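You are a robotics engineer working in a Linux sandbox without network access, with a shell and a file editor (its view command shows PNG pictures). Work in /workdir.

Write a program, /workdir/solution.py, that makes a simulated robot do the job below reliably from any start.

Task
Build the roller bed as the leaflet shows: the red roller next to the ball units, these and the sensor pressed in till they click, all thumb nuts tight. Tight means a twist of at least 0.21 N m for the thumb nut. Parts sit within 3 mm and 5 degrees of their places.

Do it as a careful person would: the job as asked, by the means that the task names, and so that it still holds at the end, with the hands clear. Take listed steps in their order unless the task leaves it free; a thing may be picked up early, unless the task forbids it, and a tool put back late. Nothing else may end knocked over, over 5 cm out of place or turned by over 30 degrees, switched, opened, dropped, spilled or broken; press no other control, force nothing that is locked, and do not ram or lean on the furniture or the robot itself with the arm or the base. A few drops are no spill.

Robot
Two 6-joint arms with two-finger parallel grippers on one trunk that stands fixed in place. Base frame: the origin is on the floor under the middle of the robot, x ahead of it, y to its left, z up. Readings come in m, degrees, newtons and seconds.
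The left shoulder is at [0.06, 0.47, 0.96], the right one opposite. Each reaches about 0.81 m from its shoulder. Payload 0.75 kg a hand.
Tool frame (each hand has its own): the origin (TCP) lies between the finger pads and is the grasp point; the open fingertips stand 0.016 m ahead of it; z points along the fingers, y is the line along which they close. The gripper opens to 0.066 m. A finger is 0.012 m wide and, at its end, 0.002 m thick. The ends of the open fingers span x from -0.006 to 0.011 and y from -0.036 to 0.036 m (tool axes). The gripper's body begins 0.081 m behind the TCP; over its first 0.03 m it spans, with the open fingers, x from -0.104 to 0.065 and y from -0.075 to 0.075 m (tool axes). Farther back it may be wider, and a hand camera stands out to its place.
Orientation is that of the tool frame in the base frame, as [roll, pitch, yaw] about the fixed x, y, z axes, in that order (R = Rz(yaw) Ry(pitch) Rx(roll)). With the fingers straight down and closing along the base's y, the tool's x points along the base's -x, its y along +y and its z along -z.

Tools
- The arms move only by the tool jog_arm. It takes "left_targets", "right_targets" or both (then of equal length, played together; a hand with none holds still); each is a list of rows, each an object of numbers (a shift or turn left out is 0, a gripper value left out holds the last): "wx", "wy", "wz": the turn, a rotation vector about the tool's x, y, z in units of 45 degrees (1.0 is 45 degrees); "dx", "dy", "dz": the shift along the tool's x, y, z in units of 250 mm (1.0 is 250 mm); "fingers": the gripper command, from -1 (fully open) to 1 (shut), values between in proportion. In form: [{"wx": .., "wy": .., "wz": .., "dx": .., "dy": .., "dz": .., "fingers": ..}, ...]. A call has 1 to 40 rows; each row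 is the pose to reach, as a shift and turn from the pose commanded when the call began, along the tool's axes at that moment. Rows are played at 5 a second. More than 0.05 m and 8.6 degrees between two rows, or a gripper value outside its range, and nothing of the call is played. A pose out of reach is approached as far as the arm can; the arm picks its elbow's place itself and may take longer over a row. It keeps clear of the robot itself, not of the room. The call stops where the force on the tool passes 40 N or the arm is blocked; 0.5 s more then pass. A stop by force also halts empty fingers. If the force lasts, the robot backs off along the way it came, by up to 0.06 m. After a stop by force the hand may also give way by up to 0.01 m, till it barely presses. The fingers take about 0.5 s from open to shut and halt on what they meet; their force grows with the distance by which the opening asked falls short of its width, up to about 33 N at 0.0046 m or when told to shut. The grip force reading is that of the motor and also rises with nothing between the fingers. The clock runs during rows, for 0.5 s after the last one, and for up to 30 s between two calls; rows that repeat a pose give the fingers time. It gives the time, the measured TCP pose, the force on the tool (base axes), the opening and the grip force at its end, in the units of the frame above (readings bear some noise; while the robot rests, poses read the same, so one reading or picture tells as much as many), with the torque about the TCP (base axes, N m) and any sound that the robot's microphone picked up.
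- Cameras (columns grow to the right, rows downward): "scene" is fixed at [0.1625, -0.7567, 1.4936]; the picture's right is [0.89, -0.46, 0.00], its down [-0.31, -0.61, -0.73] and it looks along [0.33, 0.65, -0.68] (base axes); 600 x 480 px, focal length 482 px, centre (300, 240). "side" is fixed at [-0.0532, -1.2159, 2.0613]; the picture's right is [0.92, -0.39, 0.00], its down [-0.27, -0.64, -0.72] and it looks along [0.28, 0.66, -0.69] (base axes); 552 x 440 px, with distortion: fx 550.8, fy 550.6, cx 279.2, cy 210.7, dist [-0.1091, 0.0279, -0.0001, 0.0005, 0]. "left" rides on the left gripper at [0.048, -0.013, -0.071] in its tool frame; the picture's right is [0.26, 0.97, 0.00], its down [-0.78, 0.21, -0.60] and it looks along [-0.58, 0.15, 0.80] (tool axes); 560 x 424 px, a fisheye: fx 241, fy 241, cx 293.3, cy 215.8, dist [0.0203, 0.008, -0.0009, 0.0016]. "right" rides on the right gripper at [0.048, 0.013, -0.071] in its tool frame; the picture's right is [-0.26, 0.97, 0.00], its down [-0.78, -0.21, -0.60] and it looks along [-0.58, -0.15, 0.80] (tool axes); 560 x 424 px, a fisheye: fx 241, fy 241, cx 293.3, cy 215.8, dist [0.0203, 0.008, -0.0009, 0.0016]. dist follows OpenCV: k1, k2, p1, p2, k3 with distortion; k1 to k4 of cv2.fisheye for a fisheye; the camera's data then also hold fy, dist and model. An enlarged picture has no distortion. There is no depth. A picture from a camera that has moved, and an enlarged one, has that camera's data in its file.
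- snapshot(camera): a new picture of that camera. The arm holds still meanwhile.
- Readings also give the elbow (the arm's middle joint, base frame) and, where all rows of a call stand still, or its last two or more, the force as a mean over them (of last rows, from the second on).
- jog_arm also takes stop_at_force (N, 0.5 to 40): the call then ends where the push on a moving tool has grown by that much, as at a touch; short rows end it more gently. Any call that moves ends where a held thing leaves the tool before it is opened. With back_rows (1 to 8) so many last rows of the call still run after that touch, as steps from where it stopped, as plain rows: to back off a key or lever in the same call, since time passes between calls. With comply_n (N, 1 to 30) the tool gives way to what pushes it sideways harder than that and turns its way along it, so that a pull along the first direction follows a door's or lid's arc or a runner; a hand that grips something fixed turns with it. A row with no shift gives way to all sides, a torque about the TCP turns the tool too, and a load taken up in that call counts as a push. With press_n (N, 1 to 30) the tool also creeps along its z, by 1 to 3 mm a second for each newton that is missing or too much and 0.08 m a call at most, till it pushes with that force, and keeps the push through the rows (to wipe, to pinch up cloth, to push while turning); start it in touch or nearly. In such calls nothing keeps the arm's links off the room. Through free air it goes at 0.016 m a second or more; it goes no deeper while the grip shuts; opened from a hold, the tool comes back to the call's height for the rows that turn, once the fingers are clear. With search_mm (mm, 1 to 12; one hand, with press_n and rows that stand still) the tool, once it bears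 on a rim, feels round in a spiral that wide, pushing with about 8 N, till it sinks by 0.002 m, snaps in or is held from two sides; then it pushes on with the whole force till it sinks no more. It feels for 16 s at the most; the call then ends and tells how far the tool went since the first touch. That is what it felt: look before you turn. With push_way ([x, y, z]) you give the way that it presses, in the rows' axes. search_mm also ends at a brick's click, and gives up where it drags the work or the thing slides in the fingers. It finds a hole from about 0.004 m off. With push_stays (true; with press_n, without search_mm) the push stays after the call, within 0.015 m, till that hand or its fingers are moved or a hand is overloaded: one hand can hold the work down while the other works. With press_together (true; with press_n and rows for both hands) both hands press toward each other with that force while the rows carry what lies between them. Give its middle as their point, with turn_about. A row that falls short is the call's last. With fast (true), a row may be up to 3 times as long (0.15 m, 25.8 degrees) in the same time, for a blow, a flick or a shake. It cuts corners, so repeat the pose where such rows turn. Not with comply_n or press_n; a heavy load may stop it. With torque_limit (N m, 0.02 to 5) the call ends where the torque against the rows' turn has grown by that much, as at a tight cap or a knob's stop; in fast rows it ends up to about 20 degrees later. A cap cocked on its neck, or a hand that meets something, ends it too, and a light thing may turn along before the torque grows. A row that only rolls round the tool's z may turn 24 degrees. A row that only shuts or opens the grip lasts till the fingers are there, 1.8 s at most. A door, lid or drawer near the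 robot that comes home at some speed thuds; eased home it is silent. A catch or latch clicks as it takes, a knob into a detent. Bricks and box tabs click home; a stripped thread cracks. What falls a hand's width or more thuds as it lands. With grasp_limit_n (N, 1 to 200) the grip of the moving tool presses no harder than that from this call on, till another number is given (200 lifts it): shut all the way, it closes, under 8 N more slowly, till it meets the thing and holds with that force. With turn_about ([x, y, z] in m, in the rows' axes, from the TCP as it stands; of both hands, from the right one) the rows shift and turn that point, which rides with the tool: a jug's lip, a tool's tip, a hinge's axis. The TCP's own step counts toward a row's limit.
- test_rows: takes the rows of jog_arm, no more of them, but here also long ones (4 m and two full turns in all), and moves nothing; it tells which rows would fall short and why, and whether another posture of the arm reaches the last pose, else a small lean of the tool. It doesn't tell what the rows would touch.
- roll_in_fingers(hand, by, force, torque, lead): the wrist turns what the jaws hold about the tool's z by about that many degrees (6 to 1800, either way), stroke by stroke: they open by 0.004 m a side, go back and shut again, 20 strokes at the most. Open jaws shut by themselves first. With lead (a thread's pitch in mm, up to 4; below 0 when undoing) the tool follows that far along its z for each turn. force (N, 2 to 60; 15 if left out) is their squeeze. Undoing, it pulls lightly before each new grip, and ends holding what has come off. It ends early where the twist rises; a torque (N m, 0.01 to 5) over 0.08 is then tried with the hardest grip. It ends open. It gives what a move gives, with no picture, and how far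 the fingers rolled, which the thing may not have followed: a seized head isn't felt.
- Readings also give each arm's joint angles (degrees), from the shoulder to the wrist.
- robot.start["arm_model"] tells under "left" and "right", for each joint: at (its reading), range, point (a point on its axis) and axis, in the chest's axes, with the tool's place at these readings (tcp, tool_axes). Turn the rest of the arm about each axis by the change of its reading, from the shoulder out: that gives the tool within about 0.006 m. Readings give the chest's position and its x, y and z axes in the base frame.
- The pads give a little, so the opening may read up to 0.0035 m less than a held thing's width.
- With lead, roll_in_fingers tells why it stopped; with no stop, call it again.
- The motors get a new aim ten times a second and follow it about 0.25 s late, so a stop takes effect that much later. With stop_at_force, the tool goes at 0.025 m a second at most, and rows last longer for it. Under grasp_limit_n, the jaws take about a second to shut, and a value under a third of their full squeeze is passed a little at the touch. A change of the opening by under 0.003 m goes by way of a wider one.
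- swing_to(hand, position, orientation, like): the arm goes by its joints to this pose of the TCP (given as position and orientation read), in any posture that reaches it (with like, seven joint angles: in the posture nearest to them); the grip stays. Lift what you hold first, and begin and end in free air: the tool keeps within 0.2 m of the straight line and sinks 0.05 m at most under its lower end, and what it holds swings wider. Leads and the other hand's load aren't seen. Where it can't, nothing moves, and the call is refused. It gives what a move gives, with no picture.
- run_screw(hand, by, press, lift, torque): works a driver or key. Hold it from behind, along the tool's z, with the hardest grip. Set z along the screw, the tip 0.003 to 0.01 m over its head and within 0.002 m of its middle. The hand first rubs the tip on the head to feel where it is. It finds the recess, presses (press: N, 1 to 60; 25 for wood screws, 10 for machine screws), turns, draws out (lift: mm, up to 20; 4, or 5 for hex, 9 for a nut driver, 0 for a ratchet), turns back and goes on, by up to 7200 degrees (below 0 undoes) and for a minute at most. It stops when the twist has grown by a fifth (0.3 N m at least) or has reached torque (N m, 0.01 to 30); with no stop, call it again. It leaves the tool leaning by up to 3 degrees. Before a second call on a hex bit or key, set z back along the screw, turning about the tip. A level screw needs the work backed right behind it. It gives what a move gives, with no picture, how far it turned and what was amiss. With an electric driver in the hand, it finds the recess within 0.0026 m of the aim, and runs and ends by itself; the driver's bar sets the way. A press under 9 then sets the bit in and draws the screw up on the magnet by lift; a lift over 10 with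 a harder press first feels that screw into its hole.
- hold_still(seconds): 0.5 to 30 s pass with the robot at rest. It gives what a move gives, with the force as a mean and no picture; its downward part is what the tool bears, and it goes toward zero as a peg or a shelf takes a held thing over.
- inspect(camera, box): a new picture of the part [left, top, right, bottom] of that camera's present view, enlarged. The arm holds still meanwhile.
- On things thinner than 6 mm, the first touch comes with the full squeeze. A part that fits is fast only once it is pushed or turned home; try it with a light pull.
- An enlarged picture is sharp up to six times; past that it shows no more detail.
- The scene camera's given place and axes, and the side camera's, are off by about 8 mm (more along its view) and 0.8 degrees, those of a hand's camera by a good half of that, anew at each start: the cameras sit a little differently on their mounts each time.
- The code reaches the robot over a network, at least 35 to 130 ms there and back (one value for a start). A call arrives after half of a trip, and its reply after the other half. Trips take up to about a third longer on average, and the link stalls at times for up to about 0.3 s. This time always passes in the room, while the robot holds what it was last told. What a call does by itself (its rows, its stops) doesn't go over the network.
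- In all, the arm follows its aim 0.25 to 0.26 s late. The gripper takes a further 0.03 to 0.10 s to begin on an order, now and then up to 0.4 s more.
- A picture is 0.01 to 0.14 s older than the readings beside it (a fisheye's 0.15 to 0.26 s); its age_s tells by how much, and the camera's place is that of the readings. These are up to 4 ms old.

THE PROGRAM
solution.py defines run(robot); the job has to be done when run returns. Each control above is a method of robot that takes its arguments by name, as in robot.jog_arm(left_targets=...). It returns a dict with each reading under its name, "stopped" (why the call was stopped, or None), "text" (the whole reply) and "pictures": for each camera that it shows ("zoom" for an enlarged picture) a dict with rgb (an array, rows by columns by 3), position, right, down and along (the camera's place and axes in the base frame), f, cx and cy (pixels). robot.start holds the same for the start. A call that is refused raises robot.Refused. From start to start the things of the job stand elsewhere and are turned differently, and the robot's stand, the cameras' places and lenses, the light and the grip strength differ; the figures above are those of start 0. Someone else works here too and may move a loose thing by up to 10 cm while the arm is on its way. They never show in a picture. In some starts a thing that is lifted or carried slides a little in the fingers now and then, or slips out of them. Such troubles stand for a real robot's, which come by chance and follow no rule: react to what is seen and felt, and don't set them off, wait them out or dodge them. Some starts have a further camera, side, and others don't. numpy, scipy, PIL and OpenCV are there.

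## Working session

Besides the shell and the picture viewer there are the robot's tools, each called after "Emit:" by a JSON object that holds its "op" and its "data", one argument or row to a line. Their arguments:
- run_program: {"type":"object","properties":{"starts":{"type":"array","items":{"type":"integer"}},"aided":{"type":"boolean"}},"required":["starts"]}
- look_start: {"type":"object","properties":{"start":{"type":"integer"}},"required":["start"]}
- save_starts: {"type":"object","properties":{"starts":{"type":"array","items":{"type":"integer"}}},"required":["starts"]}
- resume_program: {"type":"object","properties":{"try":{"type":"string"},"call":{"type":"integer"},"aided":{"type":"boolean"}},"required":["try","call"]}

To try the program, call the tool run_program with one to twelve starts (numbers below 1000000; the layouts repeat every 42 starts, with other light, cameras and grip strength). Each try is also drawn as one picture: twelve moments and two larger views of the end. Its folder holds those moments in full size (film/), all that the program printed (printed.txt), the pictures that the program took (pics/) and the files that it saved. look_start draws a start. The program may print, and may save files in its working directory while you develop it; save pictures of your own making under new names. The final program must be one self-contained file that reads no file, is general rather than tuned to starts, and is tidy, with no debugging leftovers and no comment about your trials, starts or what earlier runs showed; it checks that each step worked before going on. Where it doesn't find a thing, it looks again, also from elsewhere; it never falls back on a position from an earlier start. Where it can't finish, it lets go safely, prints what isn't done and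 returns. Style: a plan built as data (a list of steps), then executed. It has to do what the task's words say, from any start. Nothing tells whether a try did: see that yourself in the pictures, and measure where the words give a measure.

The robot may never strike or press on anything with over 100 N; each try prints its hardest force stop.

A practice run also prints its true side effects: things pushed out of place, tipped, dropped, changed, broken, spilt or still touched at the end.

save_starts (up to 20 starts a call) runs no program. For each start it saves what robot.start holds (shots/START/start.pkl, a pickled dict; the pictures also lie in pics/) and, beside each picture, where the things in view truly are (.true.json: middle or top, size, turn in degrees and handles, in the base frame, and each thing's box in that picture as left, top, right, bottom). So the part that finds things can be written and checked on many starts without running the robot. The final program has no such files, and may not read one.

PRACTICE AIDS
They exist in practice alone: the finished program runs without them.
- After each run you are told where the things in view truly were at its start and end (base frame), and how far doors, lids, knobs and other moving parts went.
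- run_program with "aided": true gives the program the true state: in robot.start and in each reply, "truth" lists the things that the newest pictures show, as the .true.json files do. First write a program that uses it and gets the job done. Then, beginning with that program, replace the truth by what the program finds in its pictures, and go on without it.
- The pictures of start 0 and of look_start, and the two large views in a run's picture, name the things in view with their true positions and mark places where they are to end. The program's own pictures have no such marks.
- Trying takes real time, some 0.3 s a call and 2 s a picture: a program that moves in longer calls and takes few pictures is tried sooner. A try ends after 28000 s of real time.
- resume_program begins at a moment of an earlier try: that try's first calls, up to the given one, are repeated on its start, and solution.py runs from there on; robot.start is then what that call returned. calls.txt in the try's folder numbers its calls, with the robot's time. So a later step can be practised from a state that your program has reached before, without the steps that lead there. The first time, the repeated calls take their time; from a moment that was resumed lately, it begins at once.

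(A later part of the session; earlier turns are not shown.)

```bash
cd /workdir && cat src/e_calib.py src/f_cell.py
```

```text
# ---------------------------------------------------------------- calibration

class Calibration:
    """The frame's place and both arms' joint offsets and camera mounts, from hand pictures of the frame."""

    ARM_SPREAD = np.r_[np.array([0.7, 0.7, 0.7, 2.5, 2.5, 2.5]) * DEG, [3.5 * MM] * 3, [0.45 * DEG] * 3]

    def __init__(self, arms):
        self.arms = list(arms)
        self.origin = self.frame = np.eye(4)
        self.values = np.zeros(4 + 12 * len(self.arms))
        self.spread = np.r_[0.2, 0.2, 2 * MM, 0.3, np.tile(self.ARM_SPREAD, len(self.arms))]
        self.covariance = np.diag(self.spread ** 2)
        self.sightings = []

    def begin(self, T):
        self.origin = self.frame = pose((*T[:2, 3], BENCH), rot_z(heading(T[:, 0])))

    def slopes(self, arm, read, of_frame):
        """The camera's pose, that of the frame or tool, and how the values move it as the camera sees it."""
        q = read + arm.offsets
        tool = arm.forward(q)
        camera, target = tool @ arm.mount, self.frame if of_frame else tool
        J, first = np.zeros((6, len(self.values))), 4 + 12 * self.arms.index(arm)
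        if of_frame:
            J[[0, 1, 2, 5], [0, 1, 2, 3]] = 1
            J[:, first:first + 6] = -arm.jacobian(q, target[:3, 3])
        J[:3, first + 6:first + 9] = J[3:, first + 9:first + 12] = -tool[:3, :3]
        J[:3, first + 9:first + 12] = -np.cross(tool[:3, :3].T, target[:3, 3] - camera[:3, 3]).T
        return camera, target, J

    def add(self, arm, view, fit, of_frame=True):
        floor = np.repeat([0.25 * MM, 0.08 * DEG] if of_frame else [0.3 * MM, 0.5 * DEG], 3)
        weight = np.linalg.inv(np.linalg.inv(fit.information + np.eye(6)) + np.diag(floor ** 2))
        self.sightings.append((arm, view.read, of_frame, view.pose, fit.pose, weight))
        self.solve(3 if len(self.sightings) > 20 else 6)

    def review(self, pictures):
        """Fits the frame anew in the pictures that were taken while little was known."""
        for arm, view in pictures:
            self.sightings = [sighting for sighting in self.sightings if sighting[1] is not view.read]
            self.sight_frame(arm, view)

    def solve(self, laps):
        for lap in range(laps):
            H, b = np.diag(self.spread ** -2), -self.values / self.spread ** 2
            self.misfits = []
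            for arm, read, of_frame, assumed, seen, weight in self.sightings:
                camera, target, J = self.slopes(arm, read, of_frame)
                back = assumed @ inv(camera)
                J = np.kron(np.eye(2), back[:3, :3]) @ J
                gap = twist_between(back @ target, seen)
                self.misfits.append(gap @ weight @ gap)
                trust = weight / (1 + self.misfits[-1] / (15 if lap else 1000))
                H, b = H + J.T @ trust @ J, b + J.T @ trust @ gap
            self.covariance = np.linalg.inv(H)
            self.values = self.values + self.covariance @ b
            self.frame = nudged(self.origin, np.r_[self.values[:3], 0, 0, self.values[3]])
            for arm, own in zip(self.arms, self.values[4:].reshape(-1, 12)):
                arm.offsets, arm.mount = own[:6], nudged(arm.given_mount, own[6:])

    def sight_frame(self, arm, view, others=()):
        """Fits the frame in a hand picture and learns from it. Tells whether it was seen well."""
        view.pose, _, J = self.slopes(arm, view.read, True)
        spread = 4 * J @ self.covariance @ J.T + np.diag(np.repeat([1.0 * MM, 0.3 * DEG], 3) ** 2)
        doubt = np.sqrt(spread[0, 0] + spread[1, 1])
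        if doubt < 4 * MM:
            fit = fit_edges([view], FRAME.shape, self.frame, spread, (5, 3, 2, 2), others)
        else:
            turned = [self.frame @ pose(turn=rot_z(a * DEG)) for a in np.linspace(-1, 1, 7) * min(8, 200 * doubt)]
            half = min(0.05, 1.2 * doubt)
            fits = [fit_edges([view], FRAME.shape, self.frame, spread, (10, 7, 5, 4, 3, 2, 2), others, start)
                    for start in search_edges(view, FRAME.shape, turned, grid(half, half, 0.004))[:2] + [self.frame]]
            fit = max(fits, key=lambda fit: fit.score)
        good = fit.score > 0.5 and fit.count > 120
        if good:
            self.add(arm, view, fit)
            view.pose = self.slopes(arm, view.read, True)[0]
        dbg("sight", arm.hand, "doubt %.1f score %.2f n %d" % (doubt / MM, fit.score, fit.count), np.round(self.misfits[-1:]))
        return good

    def sight_fingers(self, arm, view):
        view.pose = arm.tool @ arm.mount
        fit = fit_edges([view], finger_outline(arm.opening), arm.tool, [4 * MM] * 3 + [0.5 * DEG] * 3,
                        (24, 16, 10, 6, 3, 2))
        dbg("fingers", arm.hand, fit.score, twist_between(arm.tool, fit.pose) * 1000)
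        if fit.score > 0.85:
            self.add(arm, view, fit, of_frame=False)


# ---------------------------------------------------------------- the work cell: what is where, and moving about in it

WRIST_REACH = 0.598
# Where along the frame (mm), from how far (m), and aside, slant and roll (degrees).
CALIBRATION_VIEWS = [(60, 0.3, 0, 20, 0), (120, 0.22, -50, 45, -20), (100, 0.22, 45, 45, 35), (120, 0.22, 0, 60, 0),
                     (120, 0.22, 0, 25, -60), (120, 0.24, -20, 30, -130), (100, 0.24, 0, 25, 60),
                     (120, 0.24, 20, 30, 130)]


def leaning(azimuth, lean):
    """Fingers down, then leant so that they point along the azimuth; the jaws stay level."""
    return rot_z(azimuth) @ rot_y(-lean) @ DOWN


def pinch(point, turn):
    return pose(point - turn @ PAD, turn)


def within_reach(arm, T):
    """T, drawn toward the shoulder as far as the arm's length demands."""
    wrist = T[:3, 3] - T[:3, 2] * WRIST_TO_TCP - arm.shoulder
    return shifted(T, level(wrist) * min(0.0, np.sqrt(max(WRIST_REACH ** 2 - wrist[2] ** 2, 0)) - norm(wrist[:2])))


def viewpoint(arm, point, distance, azimuth, slant, roll, above):
    """The tool pose that shows a point so far above the picture's middle, seen at a slant from the vertical."""
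    sight = rot_z(azimuth) @ rot_y(-slant) @ -UP
    own = arm.mount[:3, :3] @ rot_x(above) @ UP
    turn = axes_from(sight, rot_z(azimuth)[:, 1]) @ rot_z(roll) @ axes_from(own, (0, 1.0, 0)).T
    return pose(point - sight * distance - turn @ arm.mount[:3, 3], turn)


def home(arm):
    return pose(arm.shoulder + (0.25, arm.side * 0.06, 0.06), DOWN)


class Cell:
    def __init__(self, robot):
        self.robot = robot
        self.left, self.right = self.arms = [Arm(robot, hand) for hand in HANDS]
        self.calibration = Calibration(self.arms)
        self.things = []
        self.held = {}

    @property
    def frame(self):
        return self.calibration.frame

    def on_frame(self, x, y, z):
        return apply(self.frame, np.array([x, y, z]) * MM)

    def other(self, arm):
        return self.right if arm is self.left else self.left

    def standing(self, but=()):
        """Everything that is not in a hand."""
        carried = [thing for thing, _ in self.held.values()]
        return [Thing(FRAME, self.frame)] + [t for t in self.things if t not in carried and t not in but]

    def screens(self, thing=None):
        """What may hide a thing, or the frame, in a picture."""
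        for arm, (carried, in_hand) in self.held.items():
            carried.pose = arm.tool @ in_hand
        if thing is None:
            return [(t.kind.shape, t.pose) for t in self.things
                    if t.kind.width and norm(t.middle - self.frame[:3, 3]) < 0.25]
        return [(t.kind.shape, t.pose) for t in self.things + [Thing(FRAME, self.frame)] if t is not thing
                and t.kind not in (LEAFLET, BACKDROP)
                and norm(t.middle - thing.middle) < t.kind.radius + thing.kind.radius + 0.04]

    def room(self, points, berth=0.0, but=()):
        """The least distance of points from the bench and what stands on it; 2.5 cm counts as plenty."""
        distances = np.minimum(points[:, 2] - BENCH, 0.03)
        low, high = points.min(0), points.max(0)
        for thing in self.standing(but):
            middle = thing.middle
            if norm(middle - np.clip(middle, low, high)) < thing.kind.radius + 0.03:
                distances = np.minimum(distances, thing.distance(points))
        return min(float((distances - berth).min()), 0.025)

    def hand_room(self, T, opening, but=()):
        points, berth = hand_points(round(opening / MM))
        return self.room(apply(T, points), berth, but)

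    def travel_room(self, arm, q, opening):
        T = arm.forward(q)
        room = self.hand_room(T, opening)
        if arm in self.held:
            thing, in_hand = self.held[arm]
            room = min(room, self.room(apply(T @ in_hand, thing.kind.skin)))
        return room

    def way_to(self, arm, T, opening):
        """Joint angles along a way to a pose that keeps off everything, by way of higher and nearer places."""
        ends = [arm.tool, T]
        q_ends = [arm.q, arm.joints_for(T)]
        least = [self.travel_room(arm, q, opening) for q in q_ends]
        for rise, back in ((0, 0), (0.04, 0), (0.09, 0), (0.06, 0.08), (0.16, 0.04), (0.12, 0.16), (0.25, 0.2)):
            vias = [arm.solve(within_reach(arm, shifted(E, (-back * (E[0, 3] > 0.4), 0, rise * (E[2, 3] < 1.0)))))
                    for E in ends if rise]
            corners = [q_ends[0]] + [q for q in vias if q is not None] + [q_ends[1]]
            path = []
            for a, b in zip(corners, corners[1:]):
                way = twist_between(arm.forward(a), arm.forward(b))
                n = 1 + int(max(norm(way[:3]) / 0.03, np.abs(b - a).max() / (7 * DEG)))
                path += [a + (b - a) * k / n for k in range(1, n + 1)]

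            def clear(q):
                place = arm.forward(q)[:3, 3]
                wanted = min(0.02, *(room - 2 * MM + 0.2 * norm(place - E[:3, 3]) for room, E in zip(least, ends)))
                return self.travel_room(arm, q, opening) >= wanted
            if all(clear(q) for q in path):
                return path
        raise Trouble(f"the {arm.hand} hand finds no free way")

    def travel(self, arm, T, opening=None, alone=True):
        if alone:
            self.park(self.other(arm))
        arm.anchor()
        path = self.way_to(arm, T, max(arm.opening, opening or 0))
        path.insert(-1, path[-1] + 0.3 * ((path[-2] if len(path) > 1 else arm.q) - path[-1]))
        arm.drift *= 0.5
        move({arm: arm.along(path, opening, rest=2)})
        if norm(arm.miss(T)) > 0.012 or np.abs(arm.q - path[-1]).max() > 20 * DEG:
            arm.anchored = False
            raise Trouble(f"the {arm.hand} arm did not get to where it was sent")

    def park(self, arm):
        if norm(arm.miss(home(arm))) > 0.03:
            self.travel(arm, home(arm), alone=False)

    def nearer_arm(self, point):
        return self.left if point[1] > 0 else self.right

    def face(self, arm, point, distance, aside=0, slant=15, roll=0, above=14):
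        """Brings a hand's camera before a point, as near as can be to the view asked for (in degrees)."""
        changes = [(a, s, d) for a in (0, -25, 25, -50, 50) for s in (0, 10, -10, 20, 30, 40) for d in (0, 0.05, 0.12)]
        for a, s, d in sorted(changes, key=lambda c: abs(c[0]) / 20 + abs(c[1]) / 10 + c[2] / 0.04):
            T = viewpoint(arm, point, distance + d, heading(point - arm.shoulder) + (aside + a) * DEG,
                          (slant + s) * DEG, roll * DEG, above * DEG)
            if (arm.strain(T[None])[0] < 1.5 and self.hand_room(T, FULL_OPENING) > 0.02
                    and self.hand_room(shifted(T, -0.04 * UP), FULL_OPENING) > 0.015):
                return self.travel(arm, T, FULL_OPENING)
        raise Trouble(f"the {arm.hand} camera cannot be brought before a place")

    def calibrate(self):
        """Finds the frame, and learns from pictures of it where the hands and their cameras truly are."""
        for arm in self.arms:
            arm.swing(arm.aim(arm.joints_for(home(arm))))
        set_fingers(self.arms, FULL_OPENING)
        for arm in self.arms:
            view = arm.look()
            view.usable[:] = 1
            self.calibration.sight_fingers(arm, view)
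        pictures = [(self.right, self.find_frame(self.right))]
        self.things = [Thing(LEAFLET, pose(self.frame[:3, 3] + (0.09, y, 0))) for y in (-0.2, 0.2)]
        for arm in (self.right, self.left):
            for x, distance, aside, slant, roll in CALIBRATION_VIEWS:
                with contextlib.suppress(Trouble):
                    self.face(arm, self.on_frame(-arm.side * x, -15, 30), distance, -arm.side * aside, slant,
                              -arm.side * roll, 18)
                    pictures.append((arm, self.sight_frame(arm)))
        self.calibration.review(pictures)
        self.things.append(Thing(BACKDROP, pose(self.frame[:3, 3])))
        for arm in self.arms:
            dbg("calibrated", arm.hand, arm.offsets / DEG, self.frame[:3, 3] * 1000, np.round(self.calibration.misfits))
            if sum(sighting[0] is arm for sighting in self.calibration.sightings) < 5:
                raise Trouble(f"the {arm.hand} camera does not show the frame well enough")

    def find_frame(self, arm):
        for x, y, aside in ((0.52, -0.02, -12), (0.5, -0.15, 10), (0.5, 0.1, -20), (0.42, -0.02, 20)):
            guess = np.array([x, y, BENCH])
            self.face(arm, guess, 0.44, aside, 25, 0, 20)
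            view = arm.look()
            poses = [pose(guess, rot_z(a * DEG)) for a in range(-106, -73, 4)]
            fits = [fit_edges([view], FRAME.shape, T, [0.02, 0.02, 0.015, 0.05, 0.05, 0.05], (8, 6, 5, 4, 3, 2))
                    for T in search_edges(view, FRAME.shape, poses, grid(0.16, 0.2, 0.008))[:4]]
            fit = max(fits, key=lambda fit: fit.score)
            dbg("first", fit.score, fit.count, fit.pose[:3, 3] * 1000)
            if fit.score > 0.55 and fit.count > 500:
                self.calibration.begin(fit.pose)
                self.calibration.add(arm, view, fit)
                return view
        raise Trouble("the frame is not to be seen")

    def sight_frame(self, arm, at=None, radius=0.05):
        view = arm.look(at, radius)
        self.calibration.sight_frame(arm, view, self.screens())
        keep(view, "frame", items=[("FRAME", self.frame)])
        return view
```

```bash
cd /workdir && cat mock.py dev.py lib.py build.sh lg show.py exp/x0.py exp/x4.py
```

```text
"""kinematic stand-in for the robot, to catch plain coding errors before a real try"""
import pickle,sys,os,numpy as np,json,glob
from scipy.spatial.transform import Rotation
def make(ns,s):
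    class R:
        class Refused(Exception): pass
        def __init__(r):
            r.start=pickle.load(open(f'/workdir/shots/{s%42}/start.pkl','rb'));r.t=0;r.n=0;r.pics=0
            th={}
            for f in glob.glob(f'/workdir/shots/{s%42}/pics/*.true.json'):
                for t in json.load(open(f))['things']: th[(t['name'],tuple(t['centre']))]=t
            r.start['truth']=list(th.values());r.a={h:ns['Arm'](r,h) for h in('left','right')}
        def reply(r):
            d=dict(stopped=None,text='',time=r.t);r.n+=1
            for h,a in r.a.items():
                q=a.solve(a.command,a.read)
                if q is None: print('MOCK: command out of reach',h);q=a.read
                else: q=q+ns['SAG']*a.weight_torques(q)
                a.read=q;T=a.forward(q)
                d.update({h+'_position':T[:3,3].tolist(),h+'_orientation':Rotation.from_matrix(T[:3,:3]).as_euler('xyz',degrees=True).tolist(),h+'_joint angles':np.insert(np.degrees(q)*a.signs,2,0).tolist(),h+'_opening':a.opening,h+'_wrist_force':[0,0,0],h+'_torque':[0,0,0],h+'_grasp_force':0})
            return d
        def jog_arm(r,**k):
            for h,a in r.a.items():
                rows=k.get(h+'_targets')
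                if not rows: continue
                M=np.array([[0]*6]+[[w[x] for x in('dx','dy','dz','wx','wy','wz')] for w in rows])*np.repeat([.25,np.pi/4],3);D=np.diff(M,axis=0);f=3 if k.get('fast') else 1
                assert len(rows)<=40 and np.linalg.norm(D[:,:3],axis=1).max()<=.05*f and np.linalg.norm(D[:,3:],axis=1).max()<=np.radians(8.6*f)
                a.command=a.command@ns['nudged'](np.eye(4),M[-1]);n=len(rows)
                for w in rows:
                    if 'fingers' in w: a.opening=max(0.02,(1-w['fingers'])/2*.066)
            r.t+=.6+.2*n;return r.reply()
        def swing_to(r,hand,position,orientation,like=None):
            r.a[hand].command=ns['pose'](position,Rotation.from_euler('xyz',orientation,degrees=True).as_matrix());r.t+=2;return r.reply()
        def hold_still(r,seconds): r.t+=seconds;return r.reply()
        def roll_in_fingers(r,**k): return r.reply()
        def snapshot(r,camera): r.pics+=1;return dict(stopped=None,text='',pictures={camera:r.start['pictures'][camera]})
        def inspect(r,camera,box): r.pics+=1;return dict(stopped=None,text='',pictures={'zoom':r.start['pictures'][camera]})
    return R()
def space(s,file='/workdir/solution.py'):
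    d=f'/workdir/tmp/mock_start{s}';os.makedirs(d,exist_ok=True);os.chdir(d)
    ns={'__name__':'sol'};exec(compile(open(file).read(),file,'exec'),ns)
    F=pickle.load(open('/workdir/exp/frames.pkl','rb'))[s%42];F=ns['pose']((*F[:2,3],.74),ns['rot_z'](ns['heading'](F[:,0])))
    ns['fit_edges']=lambda views,shape,guess,*a,**k: ns['Fit'](F if shape is ns['FRAME'].shape else guess,np.eye(6)*1e6,0.8,500)
    ns['keep']=lambda *a,**k:None;ns['search_edges']=lambda v,sh,poses,*a,**k:list(poses);ns['MOCK_FRAME']=F
    return ns
if __name__=='__main__':
    for s in map(int,sys.argv[1:]):
        ns=space(s);r=make(ns,s);ns['run'](r);print(s,'ok time %.0f calls %d pics %d'%(r.t,r.n,r.pics))
import pickle,time,os
np.set_printoptions(precision=2,suppress=True,linewidth=200)
_LOG=open('log.txt','w');_NOW=[0,0]
def dbg(*a):
    print('[%d %.0f %.0f]'%(_NOW[0],_NOW[1],time.process_time()),*a,file=_LOG,flush=True)
class Spy:
    def __init__(s,robot): s._r=robot;s.start=robot.start;s.Refused=robot.Refused;s.truth=list(robot.start.get('truth') or [])
    def __getattr__(s,name):
        f=getattr(s._r,name)
        def call(**k):
            _NOW[0]+=1;r=f(**k);_NOW[1]=r.get('time',_NOW[1])
            if r.get('truth'): s.truth=r['truth']
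            if r.get('stopped'): dbg('STOPPED',name,r['stopped'])
            for l in r['text'].split('\n'):
                if 'sound' in l or 'heard' in l: dbg('SOUND',l)
            return r
        return call
_VIEWS=[0]
def keep(view,tag,**extra):
    os.makedirs('v',exist_ok=True);_VIEWS[0]+=1
    d={k:v for k,v in view.__dict__.items() if not k.startswith('_') and k not in('rgb','usable')}
    d.update(extra,jpg=cv2.imencode('.jpg',view.rgb,[cv2.IMWRITE_JPEG_QUALITY,97,cv2.IMWRITE_JPEG_SAMPLING_FACTOR,cv2.IMWRITE_JPEG_SAMPLING_FACTOR_444])[1],mask=cv2.imencode('.png',view.usable)[1],call=_NOW[0])
    pickle.dump(d,open('v/%03d_%s.pkl'%(_VIEWS[0],tag),'wb'))
import glob,pickle,json,sys,time,os
import numpy as np
np.set_printoptions(precision=2,suppress=True,linewidth=200)
for _f in sorted(glob.glob('/workdir/src/*.py')): exec(compile(open(_f).read(),_f,'exec'))
exec(compile(open('/workdir/exp/fm.py').read(),'fm','exec'))
from mont import mont
def dbg(*a): print(*a)
def truth(s):
    th={}
    for f in glob.glob(f'/workdir/shots/{s}/pics/*.true.json'):
        for t in json.load(open(f))['things']: th[(t['name'],tuple(t['centre']))]=t
    return list(th.values())
def load(f):
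    d=pickle.load(open(f,'rb'));v=View.__new__(View);v.__dict__.update(d);v.rgb=cv2.imdecode(d['jpg'],1);v.usable=cv2.imdecode(d['mask'],0);v._smooth={};v._hsv=None;v.file=f;return v
def views(pat): return [load(f) for f in sorted(glob.glob(pat))]
#!/bin/sh
cd /workdir; cat src/*.py dev.py "$@" > solution.py; python3 -m py_compile solution.py
#!/bin/sh
# lg run start [grep -v pattern]
grep -v -E "${3:-NOTHING}" /workdir/runs/$1_start$2/log.txt | sed -E 's/ +/ /g; s/\[ /[/g; s/ \]/]/g; s/\. / /g; s/\.\]/]/g'
"""show.py out cols size pattern... : kept views with their fitted outlines"""
from lib import *
out,cols,size=sys.argv[1],int(sys.argv[2]),int(sys.argv[3]);ims=[]
for p in sys.argv[4:]:
    r,s,n=p.split(':')
    for k in n.split(','):
        for v in views(f'runs/{r}_start{s}/v/'+(('%03d_*'%int(k)) if k.isdigit() else f'*_{k}*')):
            it=[(globals()[k].shape,T) for k,T in getattr(v,'items',[])]
            im=draw(v,it if not os.environ.get('RAW') else [],size/v.rgb.shape[1]);cv2.putText(im,s+' '+os.path.basename(v.file)[:-4]+' c%d'%v.call,(3,12),0,0.4,(255,255,0));ims.append(im)
mont(ims,out,cols)
KINDS={'steel roller':STEEL_ROLLER,'brake roller':RED_ROLLER,'guide rail':RAIL,'ball unit':BALL_UNIT,'pallet sensor':SENSOR,'thumb nut':NUT,'roller rest':REST,'nut board':BOARD}
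NAMES={id(globals()[k]):k for k in 'FRAME BOARD REST LEAFLET SENSOR BALL_UNIT NUT RED_ROLLER STEEL_ROLLER RAIL'.split()}
def from_truth(ts):
    out=[]
    for t in ts:
        k=KINDS.get(t['name'])
        if k is None: continue
        R=rot_z(t['yaw']*DEG)
        if 'roller' in t['name'] and k is not REST: R=R@rot_x(np.pi/2)
        out.append(Thing(k,pose(np.array(t['centre'])-R@k.middle,R)))
    return out
def tw(A,B): return twist_between(A,B)*np.repeat([1000,1/DEG],3)
START=int(os.getcwd().split('start')[-1]) if 'start' in os.getcwd() else -1
def run(robot):
    robot=Spy(robot);T0=list(robot.truth);c=Cell(robot);c.calibrate()
    for a in (c.left,c.right):
        P=c.frame[:3,3]+(0.2,a.side*0.05,0.08);c.face(a,P,0.45,a.side*20,55,0,25);keep(a.look(),'leaf',truth=robot.truth,frame=c.frame)
        for k,y in enumerate((0.11,0.33,0.55)):
            for x in (0.7,0.51,0.31)[::(-1)**k]:
                P=np.array([x,y*a.side,BENCH+0.01])
                try: c.face(a,P,0.41,0,8,0,27)
                except Trouble as e: dbg('TROUBLE',P,e);continue
                keep(a.look(P,0.175),'tile',truth=robot.truth,frame=c.frame,hand=a.hand)
    c.things=[t for t in c.things if t.kind is BACKDROP]+from_truth(T0)+[Thing(LEAFLET,pose(c.frame[:3,3]+(0.11,y,0))) for y in(-.12,.12)]
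    for t in sorted(T0,key=lambda t:t['centre'][1]):
        k=KINDS.get(t['name']);P=np.array(t['centre']);a=c.nearer_arm(P)
        if k in(SENSOR,BALL_UNIT) or (k is NUT and (t['tilt']>3 or P[0]>0.5)) or (k in(RED_ROLLER,STEEL_ROLLER) and abs(P[2]-0.761)>0.0005):
            for aside,slant in((-45,32),(45,32)):
                try: c.face(a,P,0.17+k.radius,aside,slant,0,20)
                except Trouble as e: dbg('TROUBLE',P,e);continue
                keep(a.look(P,k.radius+0.02),'study',thing=t,truth=robot.truth,frame=c.frame)
```

```bash
cd /workdir && sed -i 's/q=a.solve(a.command,a.read)/q=a.solve(a.command)/' mock.py && ./build.sh exp/x0.py exp/x4.py && time ./py mock.py 6 16 15; grep -h -v -E "sight|fingers" tmp/mock_start{6,16,15}/log.txt | cut -c1-200; cat exp/fm.py | head -60
```

```text
[7 10 1] first 0.8 500 [600.74  25.93 740.  ]
[9 12 1] first 0.8 500 [600.74  25.93 740.  ]
[11 16 1] first 0.8 500 [600.74  25.93 740.  ]
[13 19 1] first 0.8 500 [600.74  25.93 740.  ]
[5 8 1] first 0.8 500 [461.48  27.58 740.  ]
[17 29 1] right [ 0. -0.  0.  0. -0.  0.] [-0.  0.  0.  0. -0. -0.] [461.48  27.58 740.  ] [0. 0. 0. 0. 0. 0. 0.]
[31 55 1] left [ 0. -0.  0.  0. -0.  0.] [ 0. -0.  0.  0. -0.  0.] [461.48  27.58 740.  ] [0. 0. 0. 0. 0. 0. 0. 0. 0. 0. 0. 0. 0.]
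[32 59 1] plan thumb nut cost 1.35 theta 0 rooms 1.0 15.6
[34 65 1] refit thumb nut score 0.80 500 [  0.   0.   0.   0.   0. -20.]
[36 68 1] at grasp [-0.05 -0.04 -0.04 -0.01  0.01  0.  ] F [0. 0. 0.] M [0. 0. 0.] open 37.0 0
[37 70 1] shut [-0.11 -0.08 -0.09 -0.01  0.02  0.  ] F [0. 0. 0.] M [0. 0. 0.] open 20.0 0
[39 72 1] lifted  F [0. 0. 0.] M [0. 0. 0.] open 20.0 0
[40 72 1] inhand thumb nut score 0.80 500 [  0.     0.     0.     0.01   0.01 -20.  ]
[43 76 1] inhand thumb nut score 0.80 500 [  0.     0.     0.     0.01   0.01 -20.  ]
[44 78 1] hover True [ 0.06  0.06  3.24  0.02 -0.02 -0.  ] F [0. 0. 0.] M [0. 0. 0.] open 20.0 0
[46 80 2] down -4 [ 0.06  0.06 -3.77  0.02 -0.02 -0.  ] F [0. 0. 0.] M [0. 0. 0.] open 20.0 0
[47 81 2] down -8 [ 0.06  0.06 -7.77  0.02 -0.02 -0.  ] F [0. 0. 0.] M [0. 0. 0.] open 20.0 0
[48 81 2] on thumb nut score 0.80 500 [  0.     0.     0.     0.01   0.01 -20.  ]
[48 81 2] rel goal [ 0.06  0.07 -7.77  0.01 -0.03 52.5 ]
[48 81 2] TRUTH []
[48 81 2] range -70 70
[49 86 2] turned [ -1.29  -1.35 -11.14  -0.35   0.34   0.  ] F [0. 0. 0.] M [0. 0. 0.] open 20.0 0
[51 88 2] turned thumb nut score 0.80 500 [  0.     0.     0.     0.01   0.01 -20.  ]
[51 88 2] rel goal [ 0.06  0.07 -7.77] [-0.02 -0.02]
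[51 88 2] TRUTH []
[54 99 2] turned [ -1.29  -1.35 -11.14  -0.35   0.34   0.  ] F [0. 0. 0.] M [0. 0. 0.] open 20.0 0
[56 100 2] turned thumb nut score 0.80 500 [  0.     0.     0.     0.01   0.01 -20.  ]
[56 100 2] rel goal [ 0.06  0.07 -7.77] [-0.02 -0.02]
[56 100 2] TRUTH []
[59 111 2] turned [ -1.29  -1.35 -11.14  -0.35   0.34   0.  ] F [0. 0. 0.] M [0. 0. 0.] open 20.0 0
[61 112 2] turned thumb nut score 0.80 500 [  0.     0.     0.     0.01   0.01 -20.  ]
[61 112 2] rel goal [ 0.06  0.07 -7.77] [-0.02 -0.02]
[61 112 2] TRUTH []
[64 124 2] turned [ -1.29  -1.35 -11.14  -0.35   0.34   0.  ] F [0. 0. 0.] M [0. 0. 0.] open 20.0 0
[66 125 2] turned thumb nut score 0.80 500 [  0.     0.     0.     0.01   0.01 -20.  ]
[66 125 2] rel goal [ 0.06  0.07 -7.77] [-0.02 -0.02]
[66 125 2] TRUTH []
[69 136 2] turned [ -1.29  -1.35 -11.14  -0.35   0.34   0.  ] F [0. 0. 0.] M [0. 0. 0.] open 20.0 0
[71 137 2] turned thumb nut score 0.80 500 [  0.     0.     0.     0.01   0.01 -20.  ]
[71 137 2] rel goal [ 0.06  0.07 -7.77] [-0.02 -0.02]
[71 137 2] TRUTH []
[74 148 2] turned [ -1.29  -1.35 -11.14  -0.35   0.34   0.  ] F [0. 0. 0.] M [0. 0. 0.] open 20.0 0
[76 150 2] turned thumb nut score 0.80 500 [  0.     0.     0.     0.01   0.01 -20.  ]
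[76 150 2] rel goal [ 0.06  0.07 -7.77] [-0.02 -0.02]
[76 150 2] TRUTH []
[79 161 2] turned [ -1.29  -1.35 -11.14  -0.35   0.34   0.  ] F [0. 0. 0.] M [0. 0. 0.] open 20.0 0
[81 162 2] turned thumb nut score 0.80 500 [  0.     0.     0.     0.01   0.01 -20.  ]
[81 162 2] rel goal [ 0.06  0.07 -7.77] [-0.02 -0.02]
[81 162 2] TRUTH []
[84 173 2] turned [ -1.29  -1.35 -11.14  -0.35   0.34   0.  ] F [0. 0. 0.] M [0. 0. 0.] open 20.0 0
[86 174 2] turned thumb nut score 0.80 500 [  0.     0.     0.     0.01   0.01 -20.  ]
[86 174 2] rel goal [ 0.06  0.07 -7.77] [-0.02 -0.02]
[86 174 2] TRUTH []
[89 186 2] turned [ -1.29  -1.35 -11.14  -0.35   0.34   0.  ] F [0. 0. 0.] M [0. 0. 0.] open 20.0 0
[91 187 2] turned thumb nut score 0.80 500 [  0.     0.     0.     0.01   0.01 -20.  ]
[91 187 2] rel goal [ 0.06  0.07 -7.77] [-0.02 -0.02]
[91 187 2] TRUTH []
[94 198 2] turned [ -1.29  -1.35 -11.14  -0.35   0.34   0.  ] F [0. 0. 0.] M [0. 0. 0.] open 20.0 0
[96 199 2] turned thumb nut score 0.80 500 [  0.     0.     0.     0.01   0.01 -20.  ]
[96 199 2] rel goal [ 0.06  0.07 -7.77] [-0.02 -0.02]
[96 199 2] TRUTH []
[97 200 2] centred  F [0. 0. 0.] M [0. 0. 0.] open 36.0 0
[98 200 2] ['']
[98 200 2] rolled [ -3.73  -3.85 -10.68  -0.46   0.07 -70.  ] F [0. 0. 0.] M [0. 0. 0.] open 36.0 0
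[99 200 2] rolled thumb nut score 0.80 500 [  0.     0.     0.     0.01   0.01 -20.  ]
[99 200 2] rel goal [  0.06   0.07 -10.68]
[99 200 2] TRUTH []
[100 200 2] ['']
[100 200 2] rolled [ -3.73  -3.85 -10.68  -0.46   0.07 -70.  ] F [0. 0. 0.] M [0. 0. 0.] open 36.0 0
[101 200 2] rolled thumb nut score 0.80 500 [  0.     0.     0.     0.01   0.01 -20.  ]
[101 200 2] rel goal [  0.06   0.07 -10.68]
[101 200 2] TRUTH []
[102 200 2] ['']
[102 200 2] rolled [ -3.73  -3.85 -10.68  -0.46   0.07 -70.  ] F [0. 0. 0.] M [0. 0. 0.] open 36.0 0
[103 200 2] rolled thumb nut score 0.80 500 [  0.     0.     0.     0.01   0.01 -20.  ]
[103 200 2] rel goal [  0.06   0.07 -10.68]
[103 200 2] TRUTH []
G0=dict(sx=150,sy=72,wx=170,wi=61,wo=83,wz=45,s0=84,pitch=52,sw=4.5,ch=1.7,chz=1.8,sz=34,hx=140,hy=36,hr=9.2,sr=6.1,bz=34,bx0=112,bx1=168,by=61,px0=-180,px1=180,py=95,pz=6,stud=27,studr=2.7)
def frame_shape_g(g=G0):
    g=type('G',(),g); s=Shape(5)
    s.box((g.px0,g.px1),(-g.py,g.py),(0,g.pz)); s.rectangle((g.px0,g.px1),(-g.py,g.py),g.pz)
    s.box((g.bx0,g.bx1),(-g.by,g.by),(g.pz,g.bz))
    for x in (g.bx0,g.bx1):
        for z in (g.pz,g.bz): s.lines((x,-g.by,z),(x,g.by,z))
    for y,r in ((-g.hy,g.hr),(0,g.sr),(g.hy,g.hr)): s.circle(r,g.bz,g.hx,y)
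    slots=[g.s0-g.pitch*k for k in range(5)][::-1]
    ends=[-g.wx]+[x+k*g.sw for x in slots for k in(-1,1)]+[g.wx]
    for side in(-1,1):
        ys=(side*g.wi,side*g.wo)
        s.box((-g.wx,g.wx),ys,(g.pz,g.sz))
        for x in slots:
            for y in ys: s.lines((x-g.sw,y,g.sz),(x+g.sw,y,g.sz))
            for k in(-1,1): s.lines((x+k*g.sw,ys[0],g.sz),(x+k*g.sw,ys[1],g.sz))
        for y in ys:
            for x in(-g.wx,g.wx): s.lines((x,y,g.pz),(x,y,g.sz))
        s.rectangle((-g.wx,g.wx),ys,g.pz)
        for a,b in zip(ends[::2],ends[1::2]):
            s.box((a,b),ys,(g.sz-1,g.wz-g.chz)); s.box((a+g.ch,b-g.ch),ys,(g.sz,g.wz))
            s.rectangle((a+g.ch,b-g.ch),ys,g.wz)
            for x in(a,b): s.lines((x,ys[0],g.sz),(x,ys[0],g.wz-g.chz),(x,ys[1],g.wz-g.chz),(x,ys[1],g.sz))
        for x in(-g.sx,g.sx):
            s.cylinder(g.studr,g.wz,g.wz+g.stud,x,side*g.sy); s.circle(g.studr-0.5,g.wz+g.stud,x,side*g.sy)
    return s
def draw(view,items,scale=2,box=None):
    im=cv2.resize(view.rgb,None,fx=scale,fy=scale,interpolation=cv2.INTER_CUBIC)
    cols=[(255,0,0),(255,255,0),(255,0,255),(0,255,255)]
    for k,(shape,T) in enumerate(items):
        _,px,_=visible_edges(view,shape,T,[o for j,o in enumerate(items) if j!=k])
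        for u in px: cv2.circle(im,tuple(int(round(c)) for c in ((u+0.5)*scale-0.5)*8),8,cols[k%4],-1,cv2.LINE_AA,3)
    cs,_=cv2.findContours(cv2.resize(view.usable,None,fx=scale,fy=scale),cv2.RETR_LIST,cv2.CHAIN_APPROX_NONE); cv2.drawContours(im,cs,-1,(0,255,0),1)
    if box is not None: im=im[int(box[1]*scale):int(box[3]*scale),int(box[0]*scale):int(box[2]*scale)]
    return im
def oriented(view,sigma,bins=8):
    im=view.smooth(0.8); gx=cv2.Sobel(im,cv2.CV_32F,1,0)/4; gy=cv2.Sobel(im,cv2.CV_32F,0,1)/4
    a=(gx*gx).sum(2);b=(gx*gy).sum(2);c=(gy*gy).sum(2); m=np.sqrt(a+c); ang=0.5*np.arctan2(2*b,a-c); m=np.clip((m-4)/12,0,1)
    maps=np.array([cv2.GaussianBlur((m*np.cos(ang-k*np.pi/bins)**8).astype(np.float32),(0,0),sigma) for k in range(bins)])
    return maps-np.roll(maps,bins//2,0)*0.5
def search(view,shape,cands,grid,sigma):
    maps=oriented(view,sigma);out=[];h,w=view.usable.shape
    for T in cands:
        own,_,n=visible_edges(view,shape,T); k=max(1,len(own)//250); own,n=own[::k],n[::k]
        if len(own)<20: continue
        b=np.round(np.arctan2(n[:,1],n[:,0])/np.pi*8).astype(int)%8
        px=np.round(view.project(apply(T,own)[None]+grid[:,None])).astype(int)
        sc=maps[b[None],np.clip(px[...,1],0,h-1),np.clip(px[...,0],0,w-1)].mean(1)
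        i=sc.argmax(); out.append((sc[i],shifted(T,grid[i])))
    return sorted(out,key=lambda o:-o[0])
def find_frame(v,F):
    grid=np.array([(x,y,0) for x in np.arange(-0.16,0.16,0.008) for y in np.arange(-0.22,0.22,0.008)])
    c=search(v,F,[pose((0.5,0,BENCH),rot_z(a*DEG)) for a in np.arange(-108,-71,3)],grid,2.0)
    fits=[fit_edges([v],F,T,[.02,.02,.012,.015,.015,.05],(5,4,3,2)) for _,T in c[:3]]
    return max(fits,key=lambda f:f.score)Traceback (most recent call last):
  File "/workdir/mock.py", line 48, in <module>
    ns=space(s);r=make(ns,s);ns['run'](r);print(s,'ok time %.0f calls %d pics %d'%(r.t,r.n,r.pics))
                             ~~~~~~~~~^^^
  File "/workdir/solution.py", line 1204, in run
    robot=Spy(robot);T0=list(robot.truth);c=Cell(robot);c.calibrate()
                                                        ~~~~~~~~~~~^^
  File "/workdir/solution.py", line 1129, in calibrate
    pictures = [(self.right, self.find_frame(self.right))]
                             ~~~~~~~~~~~~~~~^^^^^^^^^^^^
  File "/workdir/solution.py", line 1158, in find_frame
    raise Trouble("the frame is not to be seen")
sol.Trouble: the frame is not to be seen

real	0m0.759s
user	0m0.809s
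sys	0m0.076s
grep: tmp/mock_start15/log.txt: No such file or directory
```

View /workdir/start0/pics/000_scene.png

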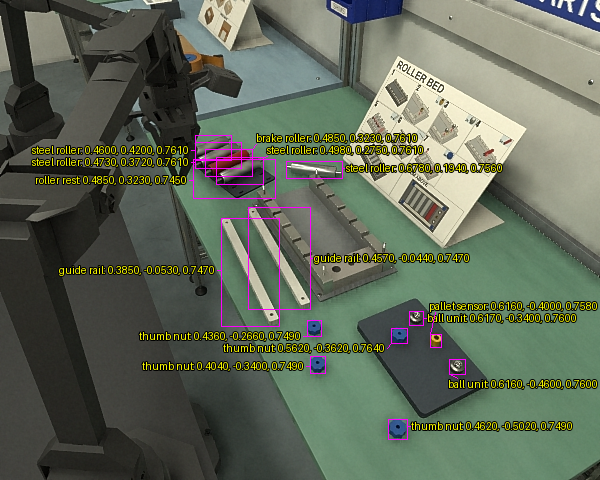

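```bash
cd /workdir && sed -i 's/1e6,0.8,500)/1e6,0.8,600)/' mock.py && time ./py mock.py 6 16 15; grep -h -v -E "sight|fingers" tmp/mock_start{6,16,15}/log.txt | cut -c1-200 | head -40
```

```text
6 ok time 210 calls 57 pics 53
16 ok time 196 calls 53 pics 49
15 ok time 183 calls 51 pics 47
[7 10 1] first 0.8 600 [600.74  25.93 740.  ]
[40 78 2] calibrated left [ 0. -0.  0.  0.  0. -0.] [600.74  25.93 740.  ] [0. 0. 0. 0. 0. 0. 0. 0. 0. 0. 0. 0. 0. 0. 0. 0. 0.]
[40 78 2] calibrated right [ 0.  0. -0. -0.  0.  0.] [600.74  25.93 740.  ] [0. 0. 0. 0. 0. 0. 0. 0. 0. 0. 0. 0. 0. 0. 0. 0. 0.]
[7 10 3] first 0.8 600 [461.48  27.58 740.  ]
[40 83 4] calibrated left [-0. -0.  0. -0. -0. -0.] [461.48  27.58 740.  ] [0. 0. 0. 0. 0. 0. 0. 0. 0. 0. 0. 0. 0. 0. 0. 0. 0.]
[40 83 4] calibrated right [ 0. -0.  0. -0. -0. -0.] [461.48  27.58 740.  ] [0. 0. 0. 0. 0. 0. 0. 0. 0. 0. 0. 0. 0. 0. 0. 0. 0.]
[7 10 5] first 0.8 600 [454.32  80.43 740.  ]
[40 79 6] calibrated left [-0.  0. -0.  0.  0.  0.] [454.32  80.43 740.  ] [0. 0. 0. 0. 0. 0. 0. 0. 0. 0. 0. 0. 0. 0. 0. 0. 0.]
[40 79 6] calibrated right [-0. -0. -0.  0.  0.  0.] [454.32  80.43 740.  ] [0. 0. 0. 0. 0. 0. 0. 0. 0. 0. 0. 0. 0. 0. 0. 0. 0.]
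real	0m6.539s
user	0m6.513s
sys	0m0.083s
```

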